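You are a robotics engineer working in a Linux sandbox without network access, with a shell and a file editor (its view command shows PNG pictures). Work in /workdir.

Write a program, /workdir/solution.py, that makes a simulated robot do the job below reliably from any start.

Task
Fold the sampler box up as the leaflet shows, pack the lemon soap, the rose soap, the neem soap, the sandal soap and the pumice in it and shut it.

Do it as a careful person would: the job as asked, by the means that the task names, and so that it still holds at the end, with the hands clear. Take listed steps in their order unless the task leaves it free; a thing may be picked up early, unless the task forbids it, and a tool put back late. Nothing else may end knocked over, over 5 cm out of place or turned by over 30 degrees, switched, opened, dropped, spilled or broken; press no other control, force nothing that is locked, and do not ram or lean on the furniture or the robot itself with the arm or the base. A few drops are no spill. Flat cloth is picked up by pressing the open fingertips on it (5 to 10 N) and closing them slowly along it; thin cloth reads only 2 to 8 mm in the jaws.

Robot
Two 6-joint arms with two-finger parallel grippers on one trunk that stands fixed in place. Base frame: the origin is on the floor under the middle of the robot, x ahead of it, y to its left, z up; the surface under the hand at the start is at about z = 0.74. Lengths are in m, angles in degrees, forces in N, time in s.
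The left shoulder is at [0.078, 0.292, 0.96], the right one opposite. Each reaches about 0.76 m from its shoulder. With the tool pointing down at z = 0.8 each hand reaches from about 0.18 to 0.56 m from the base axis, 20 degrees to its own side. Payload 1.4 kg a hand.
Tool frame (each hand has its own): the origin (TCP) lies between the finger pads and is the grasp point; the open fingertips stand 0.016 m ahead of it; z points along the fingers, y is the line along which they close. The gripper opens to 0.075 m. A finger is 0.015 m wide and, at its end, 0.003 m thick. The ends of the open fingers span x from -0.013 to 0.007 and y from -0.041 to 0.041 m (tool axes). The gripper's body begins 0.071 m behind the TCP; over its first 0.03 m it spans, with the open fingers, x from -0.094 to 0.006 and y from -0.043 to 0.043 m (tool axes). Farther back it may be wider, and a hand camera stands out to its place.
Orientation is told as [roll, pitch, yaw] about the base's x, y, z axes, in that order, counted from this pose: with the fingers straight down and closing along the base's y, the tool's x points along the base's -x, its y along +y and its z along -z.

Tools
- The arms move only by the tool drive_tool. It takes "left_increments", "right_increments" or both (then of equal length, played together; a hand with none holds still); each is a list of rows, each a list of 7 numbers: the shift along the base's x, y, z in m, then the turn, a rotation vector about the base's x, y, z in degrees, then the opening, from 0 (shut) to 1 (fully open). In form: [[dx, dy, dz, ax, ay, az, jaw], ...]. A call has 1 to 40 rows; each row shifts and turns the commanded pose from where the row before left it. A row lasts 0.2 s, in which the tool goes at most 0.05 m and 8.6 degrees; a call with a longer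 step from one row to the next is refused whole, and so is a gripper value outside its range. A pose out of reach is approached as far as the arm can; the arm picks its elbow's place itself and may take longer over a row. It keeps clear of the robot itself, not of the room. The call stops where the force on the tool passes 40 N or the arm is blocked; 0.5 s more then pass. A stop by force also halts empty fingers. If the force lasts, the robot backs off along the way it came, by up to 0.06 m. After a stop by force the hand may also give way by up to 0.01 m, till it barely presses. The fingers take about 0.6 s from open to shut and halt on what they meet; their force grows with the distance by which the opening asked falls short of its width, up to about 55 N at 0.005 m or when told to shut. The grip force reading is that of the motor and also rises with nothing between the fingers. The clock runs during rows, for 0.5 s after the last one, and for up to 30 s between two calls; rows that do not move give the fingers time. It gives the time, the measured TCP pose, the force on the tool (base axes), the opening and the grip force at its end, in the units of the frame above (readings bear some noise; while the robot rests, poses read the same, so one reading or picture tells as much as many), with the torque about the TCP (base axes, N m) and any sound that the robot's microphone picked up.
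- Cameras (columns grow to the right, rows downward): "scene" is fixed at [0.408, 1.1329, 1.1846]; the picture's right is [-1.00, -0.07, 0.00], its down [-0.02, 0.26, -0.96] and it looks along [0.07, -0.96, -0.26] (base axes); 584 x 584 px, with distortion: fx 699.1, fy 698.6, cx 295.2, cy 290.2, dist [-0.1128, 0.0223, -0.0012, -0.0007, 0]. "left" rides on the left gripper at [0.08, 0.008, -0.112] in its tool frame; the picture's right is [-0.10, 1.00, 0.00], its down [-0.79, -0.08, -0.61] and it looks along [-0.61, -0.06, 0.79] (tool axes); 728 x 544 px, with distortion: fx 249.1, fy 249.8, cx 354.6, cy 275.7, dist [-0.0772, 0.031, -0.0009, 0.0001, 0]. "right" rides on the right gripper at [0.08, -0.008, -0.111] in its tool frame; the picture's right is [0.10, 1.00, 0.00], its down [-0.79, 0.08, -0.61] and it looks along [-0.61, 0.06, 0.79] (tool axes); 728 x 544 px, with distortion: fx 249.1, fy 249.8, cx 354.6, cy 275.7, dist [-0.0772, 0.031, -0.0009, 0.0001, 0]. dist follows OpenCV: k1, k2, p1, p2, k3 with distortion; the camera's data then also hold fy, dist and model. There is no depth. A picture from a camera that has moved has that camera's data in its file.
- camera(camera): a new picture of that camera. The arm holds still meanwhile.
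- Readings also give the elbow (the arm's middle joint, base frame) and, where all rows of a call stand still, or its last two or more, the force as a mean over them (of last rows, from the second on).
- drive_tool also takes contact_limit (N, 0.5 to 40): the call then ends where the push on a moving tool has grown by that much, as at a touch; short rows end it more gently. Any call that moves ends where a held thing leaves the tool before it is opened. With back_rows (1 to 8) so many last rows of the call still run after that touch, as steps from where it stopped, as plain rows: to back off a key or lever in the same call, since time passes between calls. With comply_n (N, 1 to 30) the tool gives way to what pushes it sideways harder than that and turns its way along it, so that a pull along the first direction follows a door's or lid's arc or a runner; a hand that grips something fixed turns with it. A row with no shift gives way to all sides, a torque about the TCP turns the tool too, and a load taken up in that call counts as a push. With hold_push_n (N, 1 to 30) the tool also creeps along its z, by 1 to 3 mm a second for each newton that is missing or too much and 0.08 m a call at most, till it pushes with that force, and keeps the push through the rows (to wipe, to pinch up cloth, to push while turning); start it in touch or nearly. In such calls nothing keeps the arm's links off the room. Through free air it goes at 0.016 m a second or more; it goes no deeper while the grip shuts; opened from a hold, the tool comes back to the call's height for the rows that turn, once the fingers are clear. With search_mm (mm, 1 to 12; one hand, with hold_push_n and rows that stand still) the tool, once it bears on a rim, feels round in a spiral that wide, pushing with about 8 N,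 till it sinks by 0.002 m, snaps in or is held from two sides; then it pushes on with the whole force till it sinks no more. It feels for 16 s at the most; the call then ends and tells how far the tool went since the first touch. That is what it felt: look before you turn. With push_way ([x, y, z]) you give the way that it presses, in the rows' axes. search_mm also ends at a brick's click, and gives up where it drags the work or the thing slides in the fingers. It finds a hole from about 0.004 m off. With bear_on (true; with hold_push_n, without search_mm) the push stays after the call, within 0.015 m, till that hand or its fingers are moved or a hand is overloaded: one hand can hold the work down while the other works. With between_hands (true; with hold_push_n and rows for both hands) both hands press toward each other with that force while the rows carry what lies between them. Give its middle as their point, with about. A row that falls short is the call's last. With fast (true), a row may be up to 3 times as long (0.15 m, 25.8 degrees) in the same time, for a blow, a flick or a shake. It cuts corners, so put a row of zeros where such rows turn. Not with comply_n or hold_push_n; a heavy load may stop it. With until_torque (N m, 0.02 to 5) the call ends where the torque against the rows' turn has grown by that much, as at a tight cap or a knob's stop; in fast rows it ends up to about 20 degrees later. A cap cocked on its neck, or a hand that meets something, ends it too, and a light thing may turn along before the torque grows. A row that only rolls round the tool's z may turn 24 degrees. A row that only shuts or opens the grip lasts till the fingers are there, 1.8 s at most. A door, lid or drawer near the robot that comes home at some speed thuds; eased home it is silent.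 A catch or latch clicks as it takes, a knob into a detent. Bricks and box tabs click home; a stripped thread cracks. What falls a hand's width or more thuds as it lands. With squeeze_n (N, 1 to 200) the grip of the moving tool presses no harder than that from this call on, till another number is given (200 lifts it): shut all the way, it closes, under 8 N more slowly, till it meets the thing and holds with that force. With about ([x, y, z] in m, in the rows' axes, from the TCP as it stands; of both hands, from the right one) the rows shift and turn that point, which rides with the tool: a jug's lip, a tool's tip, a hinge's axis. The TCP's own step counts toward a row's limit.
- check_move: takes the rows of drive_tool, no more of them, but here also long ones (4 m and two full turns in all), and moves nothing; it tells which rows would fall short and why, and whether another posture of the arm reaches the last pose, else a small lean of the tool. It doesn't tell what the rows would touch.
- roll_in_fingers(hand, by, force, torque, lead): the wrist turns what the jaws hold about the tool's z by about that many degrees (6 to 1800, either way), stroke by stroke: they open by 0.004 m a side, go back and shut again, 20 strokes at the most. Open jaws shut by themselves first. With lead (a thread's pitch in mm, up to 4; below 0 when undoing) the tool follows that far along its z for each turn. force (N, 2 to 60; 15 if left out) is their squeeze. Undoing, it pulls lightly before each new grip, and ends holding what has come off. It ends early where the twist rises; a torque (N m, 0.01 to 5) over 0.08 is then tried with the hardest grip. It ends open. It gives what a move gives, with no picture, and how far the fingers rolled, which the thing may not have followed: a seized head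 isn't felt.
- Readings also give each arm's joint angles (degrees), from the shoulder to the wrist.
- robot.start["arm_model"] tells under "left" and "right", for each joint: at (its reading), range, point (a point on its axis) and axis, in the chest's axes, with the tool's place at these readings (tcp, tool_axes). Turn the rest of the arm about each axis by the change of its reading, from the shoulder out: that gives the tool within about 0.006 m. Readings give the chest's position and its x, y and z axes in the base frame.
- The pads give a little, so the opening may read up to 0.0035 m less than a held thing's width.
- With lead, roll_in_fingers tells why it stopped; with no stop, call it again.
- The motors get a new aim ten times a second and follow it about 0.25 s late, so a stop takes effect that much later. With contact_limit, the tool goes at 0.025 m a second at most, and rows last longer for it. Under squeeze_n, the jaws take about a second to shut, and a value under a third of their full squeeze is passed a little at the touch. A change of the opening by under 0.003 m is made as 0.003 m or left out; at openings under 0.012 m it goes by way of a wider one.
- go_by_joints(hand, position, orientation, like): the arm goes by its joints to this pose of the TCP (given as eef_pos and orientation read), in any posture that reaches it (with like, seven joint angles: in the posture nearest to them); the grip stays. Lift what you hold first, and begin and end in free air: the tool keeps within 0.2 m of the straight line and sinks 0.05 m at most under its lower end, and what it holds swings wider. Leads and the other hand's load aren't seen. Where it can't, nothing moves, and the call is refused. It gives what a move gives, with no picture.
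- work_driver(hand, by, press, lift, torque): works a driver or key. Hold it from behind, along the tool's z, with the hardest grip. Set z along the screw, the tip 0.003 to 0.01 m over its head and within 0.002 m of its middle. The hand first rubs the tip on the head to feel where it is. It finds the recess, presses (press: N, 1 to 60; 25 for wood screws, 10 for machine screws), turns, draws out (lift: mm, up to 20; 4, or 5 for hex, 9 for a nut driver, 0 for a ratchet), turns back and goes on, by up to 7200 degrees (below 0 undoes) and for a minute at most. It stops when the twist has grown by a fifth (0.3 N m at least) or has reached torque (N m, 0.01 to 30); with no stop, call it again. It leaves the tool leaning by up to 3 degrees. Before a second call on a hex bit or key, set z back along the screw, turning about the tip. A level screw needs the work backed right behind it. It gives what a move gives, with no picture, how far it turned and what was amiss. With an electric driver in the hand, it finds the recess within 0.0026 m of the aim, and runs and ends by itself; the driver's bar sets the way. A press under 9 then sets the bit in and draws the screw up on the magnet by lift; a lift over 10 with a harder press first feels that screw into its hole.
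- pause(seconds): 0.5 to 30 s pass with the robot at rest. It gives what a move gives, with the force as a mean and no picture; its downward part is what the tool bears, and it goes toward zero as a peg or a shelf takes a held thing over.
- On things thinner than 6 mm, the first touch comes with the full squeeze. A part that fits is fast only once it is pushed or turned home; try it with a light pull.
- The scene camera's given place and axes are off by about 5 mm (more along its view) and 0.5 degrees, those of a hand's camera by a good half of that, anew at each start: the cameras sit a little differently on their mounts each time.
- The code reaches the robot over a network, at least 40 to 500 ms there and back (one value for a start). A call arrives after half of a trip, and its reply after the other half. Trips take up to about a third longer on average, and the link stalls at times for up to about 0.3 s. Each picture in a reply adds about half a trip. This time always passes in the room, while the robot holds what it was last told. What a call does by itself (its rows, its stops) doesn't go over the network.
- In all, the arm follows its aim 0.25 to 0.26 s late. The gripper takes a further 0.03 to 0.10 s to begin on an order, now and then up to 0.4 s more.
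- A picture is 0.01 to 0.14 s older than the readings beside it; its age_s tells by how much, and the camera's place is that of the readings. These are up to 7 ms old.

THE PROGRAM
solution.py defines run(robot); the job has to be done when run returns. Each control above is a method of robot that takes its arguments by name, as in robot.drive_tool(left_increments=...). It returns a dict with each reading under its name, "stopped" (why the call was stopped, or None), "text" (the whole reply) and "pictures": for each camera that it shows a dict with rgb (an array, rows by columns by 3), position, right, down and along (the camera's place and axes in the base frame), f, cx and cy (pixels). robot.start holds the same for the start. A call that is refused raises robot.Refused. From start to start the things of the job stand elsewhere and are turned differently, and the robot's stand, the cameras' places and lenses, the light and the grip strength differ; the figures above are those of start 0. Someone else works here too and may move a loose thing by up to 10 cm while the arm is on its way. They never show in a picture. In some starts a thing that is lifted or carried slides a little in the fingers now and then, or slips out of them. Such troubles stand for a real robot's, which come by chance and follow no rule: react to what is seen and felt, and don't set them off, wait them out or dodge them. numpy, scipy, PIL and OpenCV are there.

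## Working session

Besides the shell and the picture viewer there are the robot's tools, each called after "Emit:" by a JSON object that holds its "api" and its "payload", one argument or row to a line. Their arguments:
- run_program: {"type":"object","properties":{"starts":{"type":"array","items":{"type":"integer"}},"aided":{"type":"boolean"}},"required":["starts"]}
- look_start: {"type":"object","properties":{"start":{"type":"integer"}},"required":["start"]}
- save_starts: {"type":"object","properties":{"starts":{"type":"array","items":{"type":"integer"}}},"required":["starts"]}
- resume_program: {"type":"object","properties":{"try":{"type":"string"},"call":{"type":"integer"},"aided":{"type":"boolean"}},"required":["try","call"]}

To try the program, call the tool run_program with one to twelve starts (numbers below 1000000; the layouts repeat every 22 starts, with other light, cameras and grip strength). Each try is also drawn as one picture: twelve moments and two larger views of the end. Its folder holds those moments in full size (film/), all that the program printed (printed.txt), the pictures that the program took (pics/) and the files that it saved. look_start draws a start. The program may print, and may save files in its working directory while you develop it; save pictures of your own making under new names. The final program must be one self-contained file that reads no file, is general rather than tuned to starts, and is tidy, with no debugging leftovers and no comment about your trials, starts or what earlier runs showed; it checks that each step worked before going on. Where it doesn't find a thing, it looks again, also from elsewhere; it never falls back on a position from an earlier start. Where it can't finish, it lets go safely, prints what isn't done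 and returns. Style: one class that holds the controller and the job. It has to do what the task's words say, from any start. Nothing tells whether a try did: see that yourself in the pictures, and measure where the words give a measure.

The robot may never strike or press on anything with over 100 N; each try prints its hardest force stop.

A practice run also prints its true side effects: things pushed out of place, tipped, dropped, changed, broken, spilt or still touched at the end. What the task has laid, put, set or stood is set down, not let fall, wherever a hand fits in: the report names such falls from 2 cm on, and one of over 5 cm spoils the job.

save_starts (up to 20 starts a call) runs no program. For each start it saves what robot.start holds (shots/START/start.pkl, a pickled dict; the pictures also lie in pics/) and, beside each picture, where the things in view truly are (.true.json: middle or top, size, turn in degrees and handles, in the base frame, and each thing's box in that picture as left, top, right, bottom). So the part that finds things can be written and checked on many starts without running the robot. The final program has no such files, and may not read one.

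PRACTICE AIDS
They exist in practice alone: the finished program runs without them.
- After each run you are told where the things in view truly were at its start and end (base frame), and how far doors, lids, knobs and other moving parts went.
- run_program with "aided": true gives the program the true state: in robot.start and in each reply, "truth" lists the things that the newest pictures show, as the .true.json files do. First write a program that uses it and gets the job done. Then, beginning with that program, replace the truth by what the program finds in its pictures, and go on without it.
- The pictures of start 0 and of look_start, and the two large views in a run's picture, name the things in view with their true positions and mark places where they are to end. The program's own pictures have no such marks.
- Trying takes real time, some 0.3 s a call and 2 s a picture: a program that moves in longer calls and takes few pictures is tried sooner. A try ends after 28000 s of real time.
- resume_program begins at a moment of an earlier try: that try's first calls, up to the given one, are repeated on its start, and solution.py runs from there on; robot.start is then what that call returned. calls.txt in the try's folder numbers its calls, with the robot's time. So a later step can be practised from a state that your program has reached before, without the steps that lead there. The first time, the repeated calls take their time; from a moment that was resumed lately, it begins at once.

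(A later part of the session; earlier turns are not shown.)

```bash
cd /workdir && cat prog/e_table* prog/h_job* && cat dev/harness.py dev/x2.py dev/x6.py
```

```text
    # ------------------------------------------------------------ the table

    def find_box(self):
        """Finds the box with the scene camera, else with a hand's camera."""
        if not any(self.recover(self.picture(s), np.arange(-180, 180, 6)) for s in (0, *SIDES)):
            raise RuntimeError('the box is not to be seen')
        self.reframe()

    def survey(self):
        """Looks at the blank from several postures of each hand, which tells the arms' errors, and maps the table."""
        self.find_box()
        views = [self.look(s) for s in (*SIDES, 0)]
        middle = np.clip(self.origin, (340, -90, 0), (370, 90, 0))
        for s in sorted(SIDES, key=lambda s: s * self.read_pose(s)[0][1]):
            self.park(-s)
            for place, R in (((-20, s * 170, 210), upright(0, 5)), ((20, s * 110, 170), upright(0, -25)),
                             ((-10, s * 40, 80), upright(0, 5)), ((-20, s * 30, 130), upright(s * 5, -5, -s * 70)),
                             ((0, s * 40, 80), sideways(s, 38))):
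                self.travel(s, Goal(middle + place, R, 75))
                views.append(self.look(s))
        self.map_table([self.aimed(view) for view in views + [self.look(0)] if view])

    def map_table(self, views):
        """Finds the soaps, the table's near and left edges, and how far each spot is from other things."""
        for name in SOAPS:
            found = [soap for soap in (find_soap(view, name) for view in views) if soap]
            votes = [sum(b.match - 0.6 for b in found if np.linalg.norm(a.place - b.place) < 25) for a in found]
            agreed = [soap for soap, vote in zip(found, votes) if vote > 0.8 * max(votes)]
            if agreed:
                self.soaps[name] = max(agreed, key=lambda soap: soap.whole + soap.match - 0.1 * soap.blur)
        places = np.array([self.origin] + [soap.place for soap in self.soaps.values()])
        near, left = places[:, 0].min(), places[:, 1].max()
        self.near_edge = near - table_reach(views, vec(near, self.origin[1], 0), -EX)
        self.left_edge = left + table_reach(views, vec(self.near_edge + 240, left, 0), EY)
        bare = np.any([bare_table(view) for view in views], 0) | (distance_to(footprint(self.things())) < 19)
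        self.clutter = distance_to(~bare & (self.on_table() > 20))
        self.work_y = min(np.arange(-95, 96, 10.0), key=self.trouble_at)
        self.far = 1 if self.work_y < 0 else -1

    def on_table(self):
        """How far each spot of the map lies inside the table's edges."""
        return np.minimum(GRID[..., 0] - self.near_edge, self.left_edge - GRID[..., 1])

    def stage_x(self, stage, y):
        """How far out the box stands for a stage: clear of the robot, on the table, short of what stands behind it."""
        wanted, least, overhang = {'walls': (358, 350, 107), 'front': (398, 378, 102), 'lid': (378, 368, 76)}[stage]
        while wanted > least and lookup(self.clutter, vec(wanted, y, 0) + BLANK[BLANK[:, 0] > 200]).min() < 10:
            wanted -= 2
        return max(wanted, min(self.near_edge + overhang, 385 if stage == 'walls' else 440))

    def slid(self, x, y, shifted_by, turned_by):
        """The box's origin and axes at these shares of its shift and its turn to a place, lid away from the robot."""
        start, R = self.origin + 52 * self.axes[:, 0], Rz(wrap(self.state[5]) * (1 - turned_by))
        return start + shifted_by * (vec(x + 52, y, 0) - start) - 52 * R[:, 0], R

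    def off_work_area(self, y):
        """How far each spot of the map is from where the blank and the fingers will pass."""
        first, last = self.stage_x('walls', y), self.stage_x('front', y)
        solids = [origin + BLANK @ R.T for origin, R in (self.slid(first, y, t, t) for t in np.linspace(0, 1, 25))]
        solids += [vec(last, y, 0) + BLANK, cuboid((first - 140, last + 120), (y - 150, y + 150), (0,))]
        return distance_to(footprint(solids))

    def in_the_way(self, y):
        area = self.off_work_area(y)
        return [name for name, soap in self.soaps.items()
                if lookup(area, soap_corners(soap)).min() < (10, 3, 3, 0)[min(3, self.laid_aside.count(name))]]

    def trouble_at(self, y):
        """How awkward it would be to fold the box at this y."""
        x, far_out = self.stage_x('walls', y), self.stage_x('front', y)
        flank = np.array([vec(x + u, y + s * 150, 0) for u in range(-110, 240, 10) for s in SIDES])
        cramped = max(0, y + 150 - self.left_edge) + max(0, 15 - lookup(self.clutter, flank).min())
        stretched = max(0, abs(y) - 70 + 1.5 * (x - 358)) + 0.3 * max(0, 35 - abs(y))
        trouble, area = 10 * cramped + 4 * max(0, 398 - far_out) + stretched, self.off_work_area(y)
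        for name in self.in_the_way(y):
            spot, cost = self.free_spot(name, 1 if self.soaps[name].place[1] > y else -1, area)
            area = np.minimum(area, np.linalg.norm(GRID - spot, axis=2) - 25)
            trouble += 20 + 0.15 * cost
        return trouble

    def drag_blank(self):
        """Slides the flat blank toward its place under a fingertip of each hand, and turns it by up to 55 degrees."""
        def carried(way):
            return [on((self.axes.T @ (origin - self.origin), self.axes.T @ R), way)._replace(axes=way.axes)
                    for origin, R in poses]

        place, heading = (self.stage_x('walls', self.work_y), self.work_y), wrap(self.state[5])
        share = min(1, 55 / max(abs(heading), 1))
        stroke = share * math.hypot(np.linalg.norm(self.slid(*place, 1, 0)[0] - self.origin), 3 * heading)
        # The blank trails the soft wrists, so they go too far and come back.
        poses = [self.slid(*place, t * (1 + 18 / stroke), t * (1 + 48 / stroke)) for t in np.linspace(0, share, 9)]
        poses.append(self.slid(*place, share, share))
        across, obstacles, paths = poses[4][1].T @ EY, self.things()[len(PANELS):], {}
        for s in SIDES:
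            postures = [self.axes.T @ upright(s * lean, -pitch) for lean in (20, 30, 40) for pitch in (0, 15, 28)]
            options = [carried(Way(s * 100 * across + 3 * EZ, R, 0, lowest_tip(R))) for R in postures]
            paths[s] = max(options, key=lambda path: min(5, *(self.ease(s, way, obstacles) for way in path[::8])))
        self.park(-1)
        for s in SIDES:
            self.approach(s, shifted(paths[s][0], z=70))
        self.move({s: [shifted(path[0], z=9)] for s, path in paths.items()})
        self.move({s: [path[0]._replace(push=-9 * EZ)] for s, path in paths.items()}, step=3)
        self.move({s: [way._replace(push=-9 * EZ) for way in path[1:]] for s, path in paths.items()}, step=12)
        self.move({s: [path[-1], shifted(path[-1], z=70)] for s, path in paths.items()})
        self.state[:2], self.state[5] = poses[-1][0][:2], heading * (1 - share)
        self.doubt(10, 5)
        self.reframe()

    def place_blank(self):
        """Brings the blank to where its side walls are folded."""
        for _ in range(8):
            s = max(SIDES, key=lambda s: self.angle('side', s) - 15 * s * self.far)
            off = np.r_[self.origin[:2] - (self.stage_x('walls', self.work_y), self.work_y), wrap(self.state[5])]
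            if (np.abs(off) < ((10, 15, 5) if self.folded(('side', s), 55) else (15, 22, 9))).all():
                return
            if self.folded(('side', s), 55):
                self.grip_side(s, 'walls', 0, 13)
                self.unpinch(s)
            else:
                self.drag_blank()
            if not (self.look(s) or self.look(0)):
                self.find_box()
        raise RuntimeError('the box does not slide to its place')

    # ------------------------------------------------------------ the soaps

    def seek(self, name):
        """Looks for a soap with the scene camera, then with each hand from above."""
        for s, x, y in ((0, 0, 0), (1, 340, 190), (-1, 340, -230), (1, 400, 60), (-1, 400, -100), (0, 0, 0)):
            if s:
                self.park(-s)
                self.travel(s, Goal(vec(x, y, 220), upright(0, 5 if x < 380 else -25), 75))
            if self.spot(s, name):
                return
        raise RuntimeError(f'the {name} is not to be seen')

    def spot(self, s, name):
        """Notes where a new picture shows a soap, and whether that is in the box."""
        view = self.picture(s)
        if self.learn(view):
            self.reframe()
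        soap = find_soap(self.aimed(view), name)
        if not soap or soap.match < 0.8 and lookup(self.clutter, soap.place) < 8:
            return None
        self.soaps[name] = soap
        u, v, _ = self.axes.T @ (soap.place - self.origin)
        self.packed.pop(name, None)
        if self.locked and abs(u) < 48 and abs(v) < 66:
            free = set(SLOTS) - set(self.packed.values())
            self.packed[name] = min(free, key=lambda slot: math.dist(slot[:2], (u, v)))
        return soap

    def at_soap(self, grip, place, yaw, slack=16):
        """The hand round a soap that lies at a place of the table."""
        size = self.soaps[grip.name].size
        place = vec(*place[:2], place[2] + size[2] / 2 - 7)
        return Way(self.axes.T @ (place - self.origin), self.axes.T @ Rz(yaw) @ upright(0, -grip.pitch),
                   size[0 if grip.by_ends else 1] + slack, vec(-4, 0, 9))

    def ease(self, s, way, obstacles):
        """How easily a hand gets to a way point, by its reach and by what it has to keep clear of. Below 0: not."""
        p, R, _ = self.pose(s, way)
        q, margin = inverse(s, p, R)
        if margin < 4:
            return margin - 24
        solids = self.arm(s, q, way.jaw)
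        points = np.vstack(solids)
        aside = lookup(self.clutter, points[points[:, 2] < 48]).min(initial=12)
        beam = clearance(solids + arm_solids(s, q, p, R, way.jaw), [BEAM], 30)
        return min(margin - 4, clearance(solids, obstacles, 12) - 2, beam - 14, 0.7 * aside + 1,
                   np.vstack(solids[10:])[:, 2].min() - 22, 0.1 * (s * p[1] + 210))

    def grips(self, name):
        """The ways to take a soap where it lies."""
        soap, obstacles = self.soaps[name], self.things(but=name)
        grips = [Grip(0, s, name, bool(k % 2), soap.yaw + 90 * k, pitch)
                 for s in SIDES for k in range(4) for pitch in (5, 14, 22, 32, 40)]
        return [grip._replace(ease=min(self.ease(grip.s, shifted(self.at_soap(grip, soap.place, grip.yaw), z=z), obstacles)
                                       for z in (0, 40))) for grip in grips]

    def pick(self, grip):
        """Looks at the soap from close by, takes it and lifts it a little."""
        s, name, soap = grip.s, grip.name, self.soaps[grip.name]
        self.park(-s)
        self.travel(s, backed(self.at_soap(grip, soap.place, grip.yaw), 60)._replace(jaw=75))
        seen = self.spot(s, name)
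        if not seen:
            del self.soaps[name]
        if not seen or np.linalg.norm(seen.place - soap.place) > 20 or abs(wrap(seen.yaw - soap.yaw, 180)) > 20:
            raise RuntimeError(f'the {name} has been moved')
        way = self.at_soap(grip, seen.place, grip.yaw + wrap(seen.yaw - soap.yaw, 180))
        self.move({s: [backed(way, 26), backed(way, 22)]})
        self.move({s: [way]}, step=10)
        self.move({s: [way._replace(jaw=0)]}, squeeze_n=18)
        if abs(self.width(s) - (way.jaw - 17.5)) > 5:
            raise RuntimeError(f'the fingers missed the {name}')
        self.held[s] = name
        self.rise(s, 32)

    def check_hold(self, s):
        if self.width(s) < 12:
            name = self.held.pop(s)
            del self.soaps[name]
            raise RuntimeError(f'the {name} has slipped out')

    def put(self, grip, way, in_box=False):
        """Carries the soap to a way point, sets it down and looks whether it lies there."""
        s, shut = grip.s, way._replace(jaw=0)
        self.check_hold(s)
        self.travel(s, shifted(shut, z=62 if in_box else 32))
        if in_box:
            if not (self.look(s) or self.look(0)):
                raise RuntimeError('the box is not to be seen')
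            self.travel(s, shifted(shut, z=58))
        self.check_hold(s)
        self.move({s: [shifted(shut, z=10)]}, step=20)
        self.move({s: [shifted(shut, z=-1)]}, step=5)
        del self.held[s]
        above = shifted(way, (25 - way.place[0]) * in_box, 0, 80)._replace(jaw=75)
        self.move({s: [way, way, shifted(way, z=25), shifted(way, z=70), above]}, squeeze_n=200)
        if not self.spot(s, grip.name):
            del self.soaps[grip.name]

    def free_spot(self, name, s, area):
        """The nearest spot for a soap that a hand reaches well, clear of an area and of all else; and its cost."""
        others = distance_to(footprint(self.things(but=name)))
        room = np.min([self.clutter - 45, 3 * (self.on_table() - 36), others - 50, area - 38, GRID[..., 0] - 255], 0)
        reach = np.linalg.norm(GRID[..., :2] - (60, s * 300), axis=2)
        cost = np.linalg.norm(GRID - self.soaps[name].place, axis=2) + 4 * np.maximum(0, reach - 410)
        cost += 40 * np.maximum(0, -room) - 2 * np.minimum(room, 12) + 4 * np.maximum(0, 220 - reach)
        return GRID[np.unravel_index(cost.argmin(), cost.shape)], cost.min()

    def shift_soap(self, name, area):
        """Lays a soap out of an area, where it is easy to take."""
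        soap = self.soaps[name]
        grip = max(self.grips(name), key=lambda grip: grip.ease - 0.05 * grip.pitch + 0.01 * grip.s * soap.place[1])
        if grip.ease < -1:
            return self.slide_soap(name, area)
        spot, obstacles = self.free_spot(name, grip.s, area)[0] + (0, 0, soap.place[2]), self.things(but=name)
        yaw = max((0, -30 * grip.s, -90 * grip.s, 30 * grip.s),
                  key=lambda yaw: min(5, self.ease(grip.s, self.at_soap(grip, spot, yaw), obstacles)))
        self.pick(grip)
        self.put(grip, self.at_soap(grip, spot, yaw))

    def slide_soap(self, name, area):
        """Slides a soap that can't be taken where it lies, under a fingertip, toward where it can."""
        def on_top(s, pitch, roll):
            place = self.soaps[name].place * (1, 1, 2)
            R = self.axes.T @ Rz(math.degrees(math.atan2(place[1] - s * 300, place[0] - 60))) @ upright(0, -pitch, roll)
            return Way(self.axes.T @ (place - self.origin), R, 0, lowest_tip(R))

        obstacles = self.things(but=name)
        postures = [(s, pitch, roll) for pitch in (20, -20, 30, 40, 48, 55) for s in SIDES for roll in (0, 60, -60, 90, -90)]
        posture = max(postures, key=lambda posture: min(4, self.ease(posture[0], on_top(*posture), obstacles)))
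        s = posture[0]
        self.park(-s)
        self.travel(s, backed(on_top(*posture), 75)._replace(jaw=75))
        if self.spot(s, name):
            way, stroke = on_top(*posture), self.free_spot(name, s, area)[0] - self.soaps[name].place * (1, 1, 0)
            ahead, length = self.axes.T @ unit(stroke), np.clip(np.linalg.norm(stroke) + 10, 40, 90)
            end = shifted(way, *(length * ahead))
            self.move({s: [backed(way, 40), shifted(way, z=14)]})
            self.move({s: [shifted(way, *(by * ahead))._replace(push=pull * ahead - 7 * EZ)
                           for by, pull in ((0, 0), (5, 3), (length, 3))] + [end]}, step=8)
            self.move({s: [shifted(end, z=20), backed(end, 75)._replace(jaw=75)]})
        if not self.spot(s, name):
            del self.soaps[name]

    def find_soaps(self):
        for name in SOAPS:
            if name not in self.soaps:
                self.seek(name)

    def clear_way(self):
        """Lays aside the soaps that lie where the box is to be folded."""
        self.find_soaps()
        for name in self.in_the_way(self.work_y)[:1]:
            self.shift_soap(name, self.off_work_area(self.work_y))
            self.laid_aside.append(name)

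    def pack_next(self):
        """Packs the soap that is easiest to pack, or else lays one where it will be easy."""
        def in_slot(grip, slot):
            place = self.origin + self.axes @ vec(*slot[:2], 3 + self.soaps[grip.name].place[2])
            return self.at_soap(grip, place, self.state[5], 4)

        self.find_soaps()
        loose = [name for name in SOAPS if name not in self.packed]
        grips = [grip for name in loose for grip in self.grips(name) if grip.ease > 0]
        free, box = [slot for slot in SLOTS if slot not in self.packed.values()], box_solids(self.state)
        ends = [box[FOLDS.index(fold)] for fold in ('front', 'inner', 'back', 'lid', 'flap')]
        choices = [(min(grip.ease, self.ease(grip.s, in_slot(grip, slot), ends)), grip, slot)
                   for grip in grips for slot in free if slot[2] == grip.by_ends and grip.pitch < 35]
        choices = [(min(ease, 3) - 0.1 * grip.pitch, grip, slot) for ease, grip, slot in choices if ease > 0]
        if choices:
            _, grip, slot = max(choices)
            self.pick(grip)
            self.put(grip, in_slot(grip, slot), True)
        elif loose:
            self.shift_soap(max(grips).name if grips else loose[0], distance_to(footprint(box)) - 25)

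    def press_lid(self):
        """Presses the lid's front edge down with two fingertips."""
        s, way = -self.far, Way(vec(-35, 0, 49), upright(), 60)
        self.park(-s)
        self.approach(s, shifted(way, z=90))
        self.expect('lid', 92, 6)
        self.move({s: [shifted(way, z=30), shifted(way, z=10), way._replace(push=-3 * EZ)]}, step=6)
        self.pause(3)
        self.move({s: [shifted(way, z=12)]}, step=3)
        self.rise(s, 80)
        self.inspect(s)

    # ------------------------------------------------------------ the job

    def let_go(self):
        """Sets down what the hands hold, opens them and draws them back."""
        for s in SIDES:
            goal = Goal(*self.read_pose(s), 0)
            with suppress(RuntimeError, self.robot.Refused):
                if self.held.get(s) and self.width(s) > 12:
                    self.move({s: [goal._replace(p=goal.p + (8 - self.tip(s)[2]) * EZ)]}, contact_limit=8)
            self.soaps.pop(self.held.pop(s, None), None)
            with suppress(RuntimeError, self.robot.Refused):
                if self.tip(s)[2] < 200 and np.abs(self.tip(s)[:2]).max() < 200 or self.tip(s)[2] < 60:
                    self.unpinch(s, max(self.width(s) + 12, 25 * (self.width(s) > 1.2)))
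        self.doubt(6, 3, 1)

    def achieve(self, what, done, act, tries=4):
        """Acts until a step is seen to be done."""
        for _ in range(tries):
            if done():
                return
            try:
                act()
            except (RuntimeError, self.robot.Refused) as trouble:
                print(f'Trouble while trying to {what}: {trouble}')
                self.let_go()
                with suppress(RuntimeError, self.robot.Refused):
                    self.inspect(-self.far)
        if not done():
            raise RuntimeError(f'could not {what}')

    def steps(self):
        """The job: for each step what it is, how to tell that it is done, and how to do it."""
        yield 'find the box', lambda: self.work_y is not None, self.survey
        yield 'make room', lambda: len(self.soaps) == len(SOAPS) and not self.in_the_way(self.work_y), self.clear_way, 12
        for s in SIDES:
            yield f'fold the {HAND[s]} side up', lambda: self.folded(('side', s), 83), lambda: self.raise_side(s)
        for end in SIDES:
            for s in SIDES:
                yield f'fold a {HAND[s]} ear in', lambda: self.folded(('ear', s, end), 78), lambda: self.fold_ear(s, end)
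        yield 'crease the front wall', lambda: self.folded('front', 11), self.crease_front
        yield 'lock the front wall', lambda: self.locked, self.lock_front
        yield 'fold the lid', lambda: all(map(self.wing_in, SIDES)) and self.folded('flap', 40), self.fold_lid
        yield 'pack the soaps and the pumice', lambda: len(self.packed) == len(SOAPS), self.pack_next, 20
        yield 'shut the lid', lambda: self.folded('lid', 78), self.shut_lid
        yield 'press the lid home', lambda: self.folded('lid', 88), self.press_lid

    def work(self):
        try:
            for step in self.steps():
                self.achieve(*step)
        except RuntimeError as trouble:
            print(f'Not done: I {trouble}, nor what comes after that.')
        for s in SIDES:
            with suppress(RuntimeError, self.robot.Refused):
                self.park(s)


def run(robot):
    BoxFolder(robot).work()


# ================================================================ development harness
import pickle, time, sys, glob, traceback, os
AB = ['', 'F', 'T', 'I', 'B', 'L', 'P', 'sl', 'fl', 'bl', 'wl', 'sr', 'fr', 'br', 'wr']
TN = {'front wall': 'front', 'wall top': 'top', 'inner wall': 'inner', 'back wall': 'back', 'lid': 'lid', 'lid flap': 'flap'}
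for _s in SIDES: TN.update({f'{HAND[_s]} side': ('side', _s), f'{HAND[_s]} front ear': ('ear', _s, -1), f'{HAND[_s]} back ear': ('ear', _s, 1), f'{HAND[_s]} lid wing': ('wing', _s)})
class Stop(BaseException): pass
import types; sys.modules['sol'] = types.ModuleType('sol'); sys.modules['sol'].Goal = Goal; sys.modules['sol'].Way = Way; Goal.__module__ = Way.__module__ = 'sol'
class Dev(BoxFolder):
    def __init__(self, robot):
        super().__init__(robot); self.n = 0; self.T = {}; self.tb = None; self.ts = {}; self.np = 0; self.fresh = set(); self.note(robot.start)
        if RESUME and robot.start.get("clock", 0) > 5:
            self.__dict__.update(pickle.load(open(glob.glob(f'/workdir/runs/{RESUME[0]}*')[0] + f'/ck/{RESUME[1]}.pkl', 'rb'))); self.np = self.j = 0
        self.out = open('log.txt', 'w', buffering=1); os.makedirs('ck', exist_ok=True); os.makedirs('lk', exist_ok=True)
    def say(self, *a): print(f"#{self.n} t{self.reading.get('clock', 0):.0f}", *a, file=self.out)
    def note(self, r):
        self.fresh = set()
        for t in r.get('truth') or []:
            n = t['name'].replace('sampler box ', '')
            if n in TN: self.T[AB[FOLDS.index(TN[n])]] = t['now']; self.fresh.add(AB[FOLDS.index(TN[n])])
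            elif n == 'sampler box': self.tb = t
            elif n in SOAPS: self.ts[n] = t
    def truth(self, est=False):
        s = ''
        if self.tb:
            c = np.array(self.tb['centre'][:2]) * 1000; h = wrap(self.tb['yaw'] + 90)
            s = f"[{c[0]:.0f},{c[1]:.0f},{h:.0f}" + (f" t{self.tb['tilt']}" if self.tb.get('tilt') else '') + (f" e{self.state[0] - c[0]:+.0f},{self.state[1] - c[1]:+.0f},{wrap(self.state[5] - h):+.1f}" if est else '') + ']'
        for k, a in enumerate(AB):
            if not a: continue
            t, e, sg = self.T.get(a, 0), self.state[5 + k], math.sqrt(self.spread[5 + k, 5 + k])
            if getattr(self, 'locked', 0) and a not in 'B L P wl wr'.split(): continue
            if est and (abs(t) > 1.5 or abs(e) > 1.5): s += f" {a}{t:.0f}{'' if a in self.fresh else '~'}" + (f"({e:.0f}{'?' * (sg > 4.01)})" if abs(e - t) > 3 or sg > 4.01 else '')
            elif abs(t) > 1.5 and a in self.fresh: s += f" {a}{t:.0f}"
        return s
    def where(self):
        f = sys._getframe(2); w = []
        while f:
            if f.f_code.co_name not in ('call', 'move', 'run', 'achieve', 'logged', 'placed', 'experiment', 'travel', 'rise', 'work', '<lambda>', '<listcomp>', '<module>', 'look', 'picture', 'pause') and f.f_code.co_filename == run.__code__.co_filename: w.append(f'{f.f_code.co_name}:{f.f_lineno - f.f_code.co_firstlineno}')
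            f = f.f_back
        return '<'.join(w[:2])
    def call(self, tool, **a):
        r = super().call(tool, **a); self.n += 1; self.note(r)
        extra = ' | '.join(l for l in r['text'].split('\n') if l and not l.startswith(('left_', 'right_', 'chest', 'clock', 'left joints', 'right joints', 'truth')))
        if tool == 'camera': self.np += 1; self.pic = r['pictures'][a['camera']]
        else:
            hs = [s for s in SIDES if HAND[s] + '_increments' in a]; F = lambda v: ','.join('%.0f' % x for x in v)
            self.say(self.where(), *[f"{HAND[s][0]}@{F(self.tip(s))} w{self.width(s):.1f} F{F(self.axes.T @ r[HAND[s] + '_wrist_force'])}" for s in hs], self.truth(), '!' + extra[:260] if extra or r['stopped'] else '')
        return r
    def picture(self, s):
        snap = pickle.dumps({k: v for k, v in self.__dict__.items() if k in ('state', 'spread', 'visited', 'mounts', 'origin', 'axes', 'soaps', 'held', 'T', 'tb', 'ts', 'goal')})
        v = super().picture(s); self.lastview = v
        pickle.dump(dict(s=s, snap=snap, read={k: x for k, x in self.reading.items() if k not in ('pictures', 'truth')}, pic={k: x for k, x in self.pic.items() if k != 'rgb'}, T=self.T, tb=self.tb, ts=self.ts, where=self.where(), png=cv2.imencode('.png', np.asarray(self.pic['rgb'])[..., ::-1])[1]), open(f'lk/{self.n:04d}.pkl', 'wb'))
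        return v
    def look(self, s):
        t0 = time.process_time(); v = super().look(s); w = self.lastview.fit
        self.say(self.where(), 'LOOK', HAND.get(s, 'scene'), 'ok' if v else 'LOST', f'{w.hits.sum():.0f}/{w.shown.sum():.0f} s{w.surprise:.0f} {time.process_time() - t0:.1f}s', self.truth(True)); return v
    def achieve(self, what, done, act, tries=4):
        self.k = getattr(self, 'k', 0); self.j = getattr(self, 'j', 0) + 1
        if self.j <= self.k: return
        if what.startswith(getattr(experiment, 'stop', '@')): raise Stop
        def logged():
            self.check(); self.say('=====', what, self.truth(True))
            try: act()
            except Exception as e: self.say('TROUBLE', repr(e)); self.troubles = getattr(self, 'troubles', 0) + 1; raise
        super().achieve(what, done, logged, min(tries, getattr(experiment, 'tries', 99)) if tries == 4 else tries); self.k = self.j
    def spot(self, s, name):
        o = super().spot(s, name); t = self.ts.get(name); w = self.lastview.fit
        self.say(self.where(), 'SPOT', name, f'box {w.hits.sum():.0f}/{w.shown.sum():.0f}', o and f'm{o.match:.2f} {o.place[:2].round()} {o.yaw:.0f} h{o.size[2]:.0f}', t and f"true {np.round(np.array(t['centre']) * 1000 - TABLE)} {wrap(t['yaw'], 180):.0f}", self.packed.get(name, ''), self.truth(True)); return o
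    def map_table(self, views):
        super().map_table(views); self.say('MAP', f'near {self.near_edge:.0f} left {self.left_edge:.0f} y {self.work_y}', [self.stage_x(k, self.work_y) for k in ('walls', 'front', 'lid')], self.in_the_way(self.work_y), len(self.soaps))
    def check(self):
        pickle.dump({k: ({a: b for a, b in v.items() if a != 'pictures'} if k == 'reading' else v) for k, v in self.__dict__.items() if k not in ('robot', 'out', 'pic', 'lastview', 'j', 'recent') and not callable(v)}, open(f'ck/{self.n}.pkl', 'wb'))
def run(robot):
    D = Dev(robot)
    try: experiment(D)
    except Stop: pass
    except Exception: D.say('EXC', traceback.format_exc()); print(traceback.format_exc()[-300:])
    D.check(); D.say('END', D.truth(True))
def experiment(D):
    D.work()
experiment.tries = 2
def spy(D, names):
    real = D.move
    def move(paths, **k):
        real(paths, **k)
        if D.where().split(':')[0] in names or D.where().startswith('servo:5'):
            D.call('camera', camera='scene'); D.say('      truth', D.truth())
    D.move = move
def experiment(D):
    spy(D, ('shut_lid', 'press_lid')); D.work()
experiment.tries = 1
```

```bash
cd /workdir; ls runs | tail -20
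```

```text
081_start12
081_start21
081_start7
082_start10
082_start12
082_start7
083_start10
083_start12
083_start21
083_start7
084_start7
085_start12
085_start2
085_start5
085_start7
086_start11
086_start12
086_start13
086_start5
087_start5
```

```bash
cd /workdir && for s in 13 5 12; do echo "--- $s"; grep -n 'lock_front' runs/086_start$s/log.txt | cut -c1-190 | head -24; done; cat prog/a_geo.py | sed -n 1,140p
```

```text
--- 13
214:#204 t522 grip_side:5<lock_front:24 l@14,81,24 w34.5 F-3,1,1 [399,53,0] F21 sl90 fl89 bl92 sr90 fr90 br92 
216:#206 t525 grip_side:10<lock_front:24 l@14,82,24 w2.0 F-3,0,-0 [400,53,-1] F21 sl90 fl89 bl92 sr90 fr90 br92 
217:#207 t527 lock_front:25 l@16,83,21 w2.0 F-1,-1,15 [401,53,-1] F21 sl90 fl89 bl92 sr90 fr90 br92 
218:#208 t530 approach:2<lock_front:33 r@-176,-34,114 w0.0 F-1,-1,1 [401,54,-1] F21 sl90 fl89 bl92 fr90 br92 
219:#209 t530 approach:4<lock_front:33 LOOK right ok 174/196 s8 0.1s [401,54,-1 e-4,-9,-0.0] F21 sl90 fl89 bl92 sr90~ fr90 br92
220:#210 t532 lock_front:36 r@-170,-32,15 w0.0 F-2,-0,3 [401,54,-1] F17 sl90 fl89 bl92 fr90 br92 
221:#211 t539 lock_front:37 r@-66,-33,95 w0.0 F-0,1,-0 [401,54,0] F84 T7 I6 sl90 fl89 bl92 sr90 fr90 
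222:#212 t544 lock_front:39 r@-46,-32,50 w47.8 F-1,-1,3 [402,53,0] F90 T66 I13 sl90 fl90 bl92 sr90 fr90 
223:#213 t547 lock_front:40 r@-51,-32,32 w32.0 F-1,-1,4 [401,54,0] F88 T97 I36 sl90 fl90 bl92 sr90 fr90 br92 
224:#214 t550 lock_front:44 r@-52,-29,17 w30.7 F-1,-1,4 [401,54,0] F89 T97 I52 sl90 fl90 bl92 sr90 fr90 br92 
225:#215 t551 lock_front:47 r@-56,-29,16 w22.5 F-0,0,3 [401,54,0] F89 T96 I63 sl90 fl90 bl92 sr90 fr90 
226:#216 t553 lock_front:47 r@-56,-29,16 w18.0 F-1,-0,3 [401,54,0] F90 T80 I86 sl90 fl90 bl92 sr90 fr90 
227:#217 t554 lock_front:47 r@-59,-30,16 w8.5 F-0,2,5 [402,54,0] F90 T69 I111 sl90 fl90 bl92 sr90 fr90 
228:#218 t558 lock_front:48 r@-62,-30,13 w8.5 F1,0,19 [402,54,0] F90 T70 I110 sl90 fl90 bl92 sr90 fr90 
229:#219 t559 lock_front:50 r@-62,-30,13 w8.5 F-1,-0,18 [402,54,0] F90 T70 I110 sl90 fl90 bl92 sr90 fr90 
230:#220 t560 lock_front:50 r@-62,-30,13 w8.5 F-1,-1,19 [402,54,0] F90 T70 I110 sl90 fl90 bl92 sr90 fr90 
231:#221 t561 lock_front:50 r@-61,-31,13 w8.5 F-1,-3,21 [402,54,0] F90 T70 I110 sl90 fl90 bl92 sr90 fr90 
232:#222 t562 lock_front:50 r@-61,-31,12 w8.5 F-2,-3,24 [402,54,0] F90 T70 I110 sl90 fl90 bl92 sr90 fr90 
233:#223 t565 lock_front:58 r@-58,-32,93 w29.5 F1,1,-1 [402,54,0] F52 T55 I64 sl90 fl89 bl92 sr90 fr89 
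234:#224 t566 unpinch:3<lock_front:59 l@27,88,72 w32.0 F-0,-1,-1 [402,54,0] F52 T55 I64 sl90 fl89 bl92 sr90 fr89 
236:#226 t574 inspect:4<lock_front:61 r@-0,-22,110 w75.0 F-2,-1,0 [402,54,0] F52 T55 I64 sl90 fl89 bl92 sr90 fr89 br92 
237:#227 t575 inspect:4<lock_front:61 r@-1,-32,109 w75.0 F2,2,-0 [402,54,0] F52 T55 I64 sl90 fl89 bl92 sr90 fr89 br92 
238:#228 t575 inspect:5<lock_front:61 LOOK right ok 310/335 s6 0.4s [402,54,0 e-4,-8,-0.6] F52(46) T55(72) I64(105) sl90 fl89 bl92 sr90 fr89 br92
243:#232 t586 grip_side:5<lock_front:24 l@14,82,23 w34.3 F-1,-1,0 [402,54,0] F52 T55 I64 sl90 fl89 bl92 fr89 br92 
--- 5
240:#229 t579 grip_side:5<lock_front:24 r@14,-83,25 w34.4 F-1,1,0 [383,-40,0] F22 sl91 fl88 bl89 sr91 fr88 br88 
242:#231 t582 grip_side:10<lock_front:24 r@15,-83,24 w2.2 F-1,-1,1 [383,-40,0] F22 sl90 fl88 bl89 sr90 fr88 br88 
243:#232 t583 lock_front:25 r@16,-83,22 w2.2 F4,1,14 [383,-40,0] F22 sl90 fl88 bl89 sr90 fr88 br88 
244:#233 t586 approach:2<lock_front:33 l@-175,39,115 w0.0 F-0,1,-0 [383,-40,0] F22 fl88 bl89 sr91 fr88 br88 !left hand out of reach, approached as far as the arm can: row 9 (row 9: the arm w
245:#234 t586 approach:4<lock_front:33 LOOK left ok 196/216 s9 0.1s [383,-40,0 e-3,+4,-0.0] F22 sl90~ fl88 bl89 sr91 fr88 br88
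246:#235 t589 lock_front:36 l@-171,38,12 w0.0 F-2,-0,2 [383,-40,-1] F17 fl88 bl89 sr91 fr88 br88 
247:#236 t595 lock_front:37 l@-65,40,91 w0.0 F-3,1,0 [384,-40,-1] F85 T7 I6 sl90 fl89 sr91 fr89 br88 
248:#237 t600 lock_front:39 l@-48,40,46 w47.4 F-1,1,4 [386,-39,-2] F90 T73 I12 sl90 fl90 sr91 fr90 br88 
249:#238 t604 lock_front:40 l@-47,39,29 w30.0 F-2,2,4 [385,-39,-2] F90 T98 I40 sl90 fl90 bl89 sr91 fr90 br88 
250:#239 t605 lock_front:44 l@-49,35,16 w30.3 F1,-0,4 [385,-39,-2] F90 T98 I51 sl90 fl90 bl89 sr91 fr90 br88 
251:#240 t607 lock_front:47 l@-53,35,14 w23.3 F-0,1,6 [385,-39,-2] F89 T97 I62 sl90 fl90 sr91 fr90 br88 
252:#241 t609 lock_front:47 l@-53,37,14 w18.9 F-2,0,4 [385,-39,-2] F89 T83 I82 sl90 fl90 sr91 fr90 br88 
253:#242 t610 lock_front:47 l@-57,37,14 w8.5 F-1,3,7 [386,-39,-2] F90 T69 I111 sl90 fl90 sr91 fr90 br88 
254:#243 t614 lock_front:48 l@-60,37,12 w8.5 F2,1,22 [386,-39,-2] F90 T70 I110 sl90 fl90 sr91 fr90 br88 
255:#244 t615 lock_front:50 l@-60,37,12 w8.9 F0,2,19 [386,-39,-2] F90 T71 I109 sl90 fl90 sr91 fr90 br88 
256:#245 t616 lock_front:50 l@-60,37,10 w9.2 F-1,1,16 [386,-39,-2] F90 T81 I100 sl90 fl90 sr91 fr90 br88 !heard: click, click
257:#246 t618 lock_front:58 l@-61,41,89 w30.0 F0,0,-2 [386,-39,-2] 
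258:#247 t620 unpinch:3<lock_front:59 r@25,-80,75 w32.2 F-1,-1,-1 [385,-39,-2] 
260:#249 t627 inspect:4<lock_front:61 l@-0,33,108 w75.1 F-2,0,1 [385,-39,-2] 
261:#250 t627 inspect:5<lock_front:61 LOOK left ok 294/296 s4 0.1s [385,-39,-2 e-3,+4,+0.6]
--- 12
"""Folds the sampler box as the leaflet shows, packs the four soaps and the pumice in it and shuts it.

Lengths are in mm, angles in degrees, forces in N; z counts from the table. A side s is +1 (left) or -1 (right),
for the hands as for the box. The box's axes start in the middle of its base: u toward the lid, v to the left.
"""
import math
from collections import namedtuple
from contextlib import suppress
from types import SimpleNamespace

import cv2
import numpy as np
from scipy.linalg import block_diag
from scipy.optimize import minimize, nnls
from scipy.spatial.transform import Rotation

TABLE = np.array([0, 0, 740.0])
SIDES = (1, -1)
HAND = {1: 'left', -1: 'right'}
EX, EY, EZ = np.eye(3)
DOWN = np.diag([-1.0, 1.0, -1.0])


# ---------------------------------------------------------------- turns and solids

def cs(a):
    return math.cos(math.radians(a)), math.sin(math.radians(a))


def Rx(a):
    c, s = cs(a)
    return np.array([[1, 0, 0], [0, c, -s], [0, s, c]])


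def Ry(a):
    c, s = cs(a)
    return np.array([[c, 0, s], [0, 1, 0], [-s, 0, c]])


def Rz(a):
    c, s = cs(a)
    return np.array([[c, -s, 0], [s, c, 0], [0, 0, 1]])


def turn(vector):
    return cv2.Rodrigues(np.radians(np.asarray(vector, float)))[0]


def turn_of(R):
    return Rotation.from_matrix(R).as_rotvec(degrees=True)


def wrap(a, period=360):
    return (a + period / 2) % period - period / 2


def unit(v):
    return v / (np.linalg.norm(v, axis=-1, keepdims=True) + 1e-12)


def vec(*a):
    return np.array(a, float)


def cuboid(xs, ys, zs):
    return np.array([[x, y, z] for x in xs for y in ys for z in zs], float)


def rod(a, b, radius):
    u = unit(np.cross(np.subtract(b, a), [0.3, 0.5, 0.81]))
    v = unit(np.cross(np.subtract(b, a), u))
    return np.array([end + radius * (cs(t)[0] * u + cs(t)[1] * v) for end in (a, b) for t in range(0, 360, 45)])


def gap(A, B):
    """Distance between the convex hulls of two sets of points."""
    middle = A.mean(0)
    M = np.zeros((5, len(A) + len(B)))
    M[:3] = np.vstack([A - middle, middle - B]).T
    M[3, :len(A)] = M[4, len(A):] = 1e5
    return np.linalg.norm(M[:3] @ nnls(M, vec(0, 0, 0, 1e5, 1e5), maxiter=2000)[0])


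def clearance(solids, others, enough):
    """Least distance between two lists of convex solids, or 'enough' where it is more."""
    if not solids or not others:
        return enough
    (lo, hi), (lo2, hi2) = [[np.array([f(p, 0) for p in ps]) for f in (np.min, np.max)] for ps in (solids, others)]
    apart = np.linalg.norm(np.maximum(0, np.maximum(lo[:, None] - hi2, lo2 - hi[:, None])), axis=2)
    for k in np.argsort(apart, axis=None):
        i, j = divmod(k, len(others))
        if apart[i, j] >= enough or enough < 0.5:
            break
        enough = min(enough, gap(solids[i], others[j]))
    return enough


# ---------------------------------------------------------------- the arms

JOINT_LOW, JOINT_HIGH = vec(-148, -88, 2, -88, 2, -118), vec(173, 118, 175, 88, 178, 118)
JOINT_STIFFNESS = vec(320, 380, 300, 20, 15, 10) * 1000
FLANGE_TO_TCP = vec(44, 0, 166.3)
TIP = vec(0, 0, 16)
PAD = vec(-2, 0, 16)
FINGER = [(16, -8, 4, 2.5), (-8, -28, 5, 6.5), (-28, -46, 6, 15), (-40, -58, 6, 20), (-56, -94, 6, 24)]
GRIPPER = [cuboid((-96, 8), (-43, 43), (-62, -92)), rod((-44, 0, -92), (-44, 0, -195), 31),
           cuboid((-15, 75), (-10, 10), (-112, -124)), cuboid((72, 102), (-18, 18), (-103, -133))]
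WRIST_MOTOR = rod((-100, 0, 0), (30, 0, 0), 32)
WRIST_LINK = cuboid((-35, 35), (-35, 35), (-30, 60))
FOREARM = cuboid((-88, -32), (-30, 30), (30, 245))
BEAM = cuboid((-200, 155), (-500, 500), (32, 113))


def chain(s, q):
    """The place and the axes of each of an arm's six joints."""
    base, R1 = vec(60, 300 * s, 220), Rz(-s * q[0])
    shoulder, R2 = base + 20 * R1[:, 0], R1 @ Ry(q[1])
    elbow, R3 = shoulder + 264 * R2[:, 2], R2 @ Ry(q[2])
    wrist, R4 = elbow + R3 @ vec(-60, 0, 245), R3 @ Ry(q[3])
    flange, R5 = wrist + 74 * R4[:, 2], R4 @ Rx(s * (90 - q[4]))
    return np.array([base, shoulder, elbow, wrist, flange, flange]), [R1, R2, R3, R4, R5, R5 @ Rz(-s * q[5])]


def forward(s, q):
    places, axes = chain(s, q)
    return places[5] + axes[5] @ FLANGE_TO_TCP, axes[5]


def inverse(s, p, R):
    """The joint angles for a pose, and how many degrees they keep from their limits (below 0: out of reach)."""
    w = p - R @ FLANGE_TO_TCP - vec(60, 300 * s, 220)
    heading = math.degrees(math.atan2(w[1], w[0]))
    M = Rz(-heading) @ R
    sway = -math.degrees(math.asin(max(-1, min(1, M[1, 2]))))
    pitch = math.degrees(math.atan2(M[0, 2], M[2, 2])) % 360
    N = (Ry(pitch) @ Rx(sway)).T @ M
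    roll = math.degrees(math.atan2(N[1, 0], N[0, 0]))
    out, up = math.hypot(w[0], w[1]) - 20 - 74 * cs(pitch)[1], w[2] - 74 * cs(pitch)[0]
    upper, lower = 264, math.hypot(60, 245)
    k = (out * out + up * up - upper * upper - lower * lower) / (2 * upper * lower)
```

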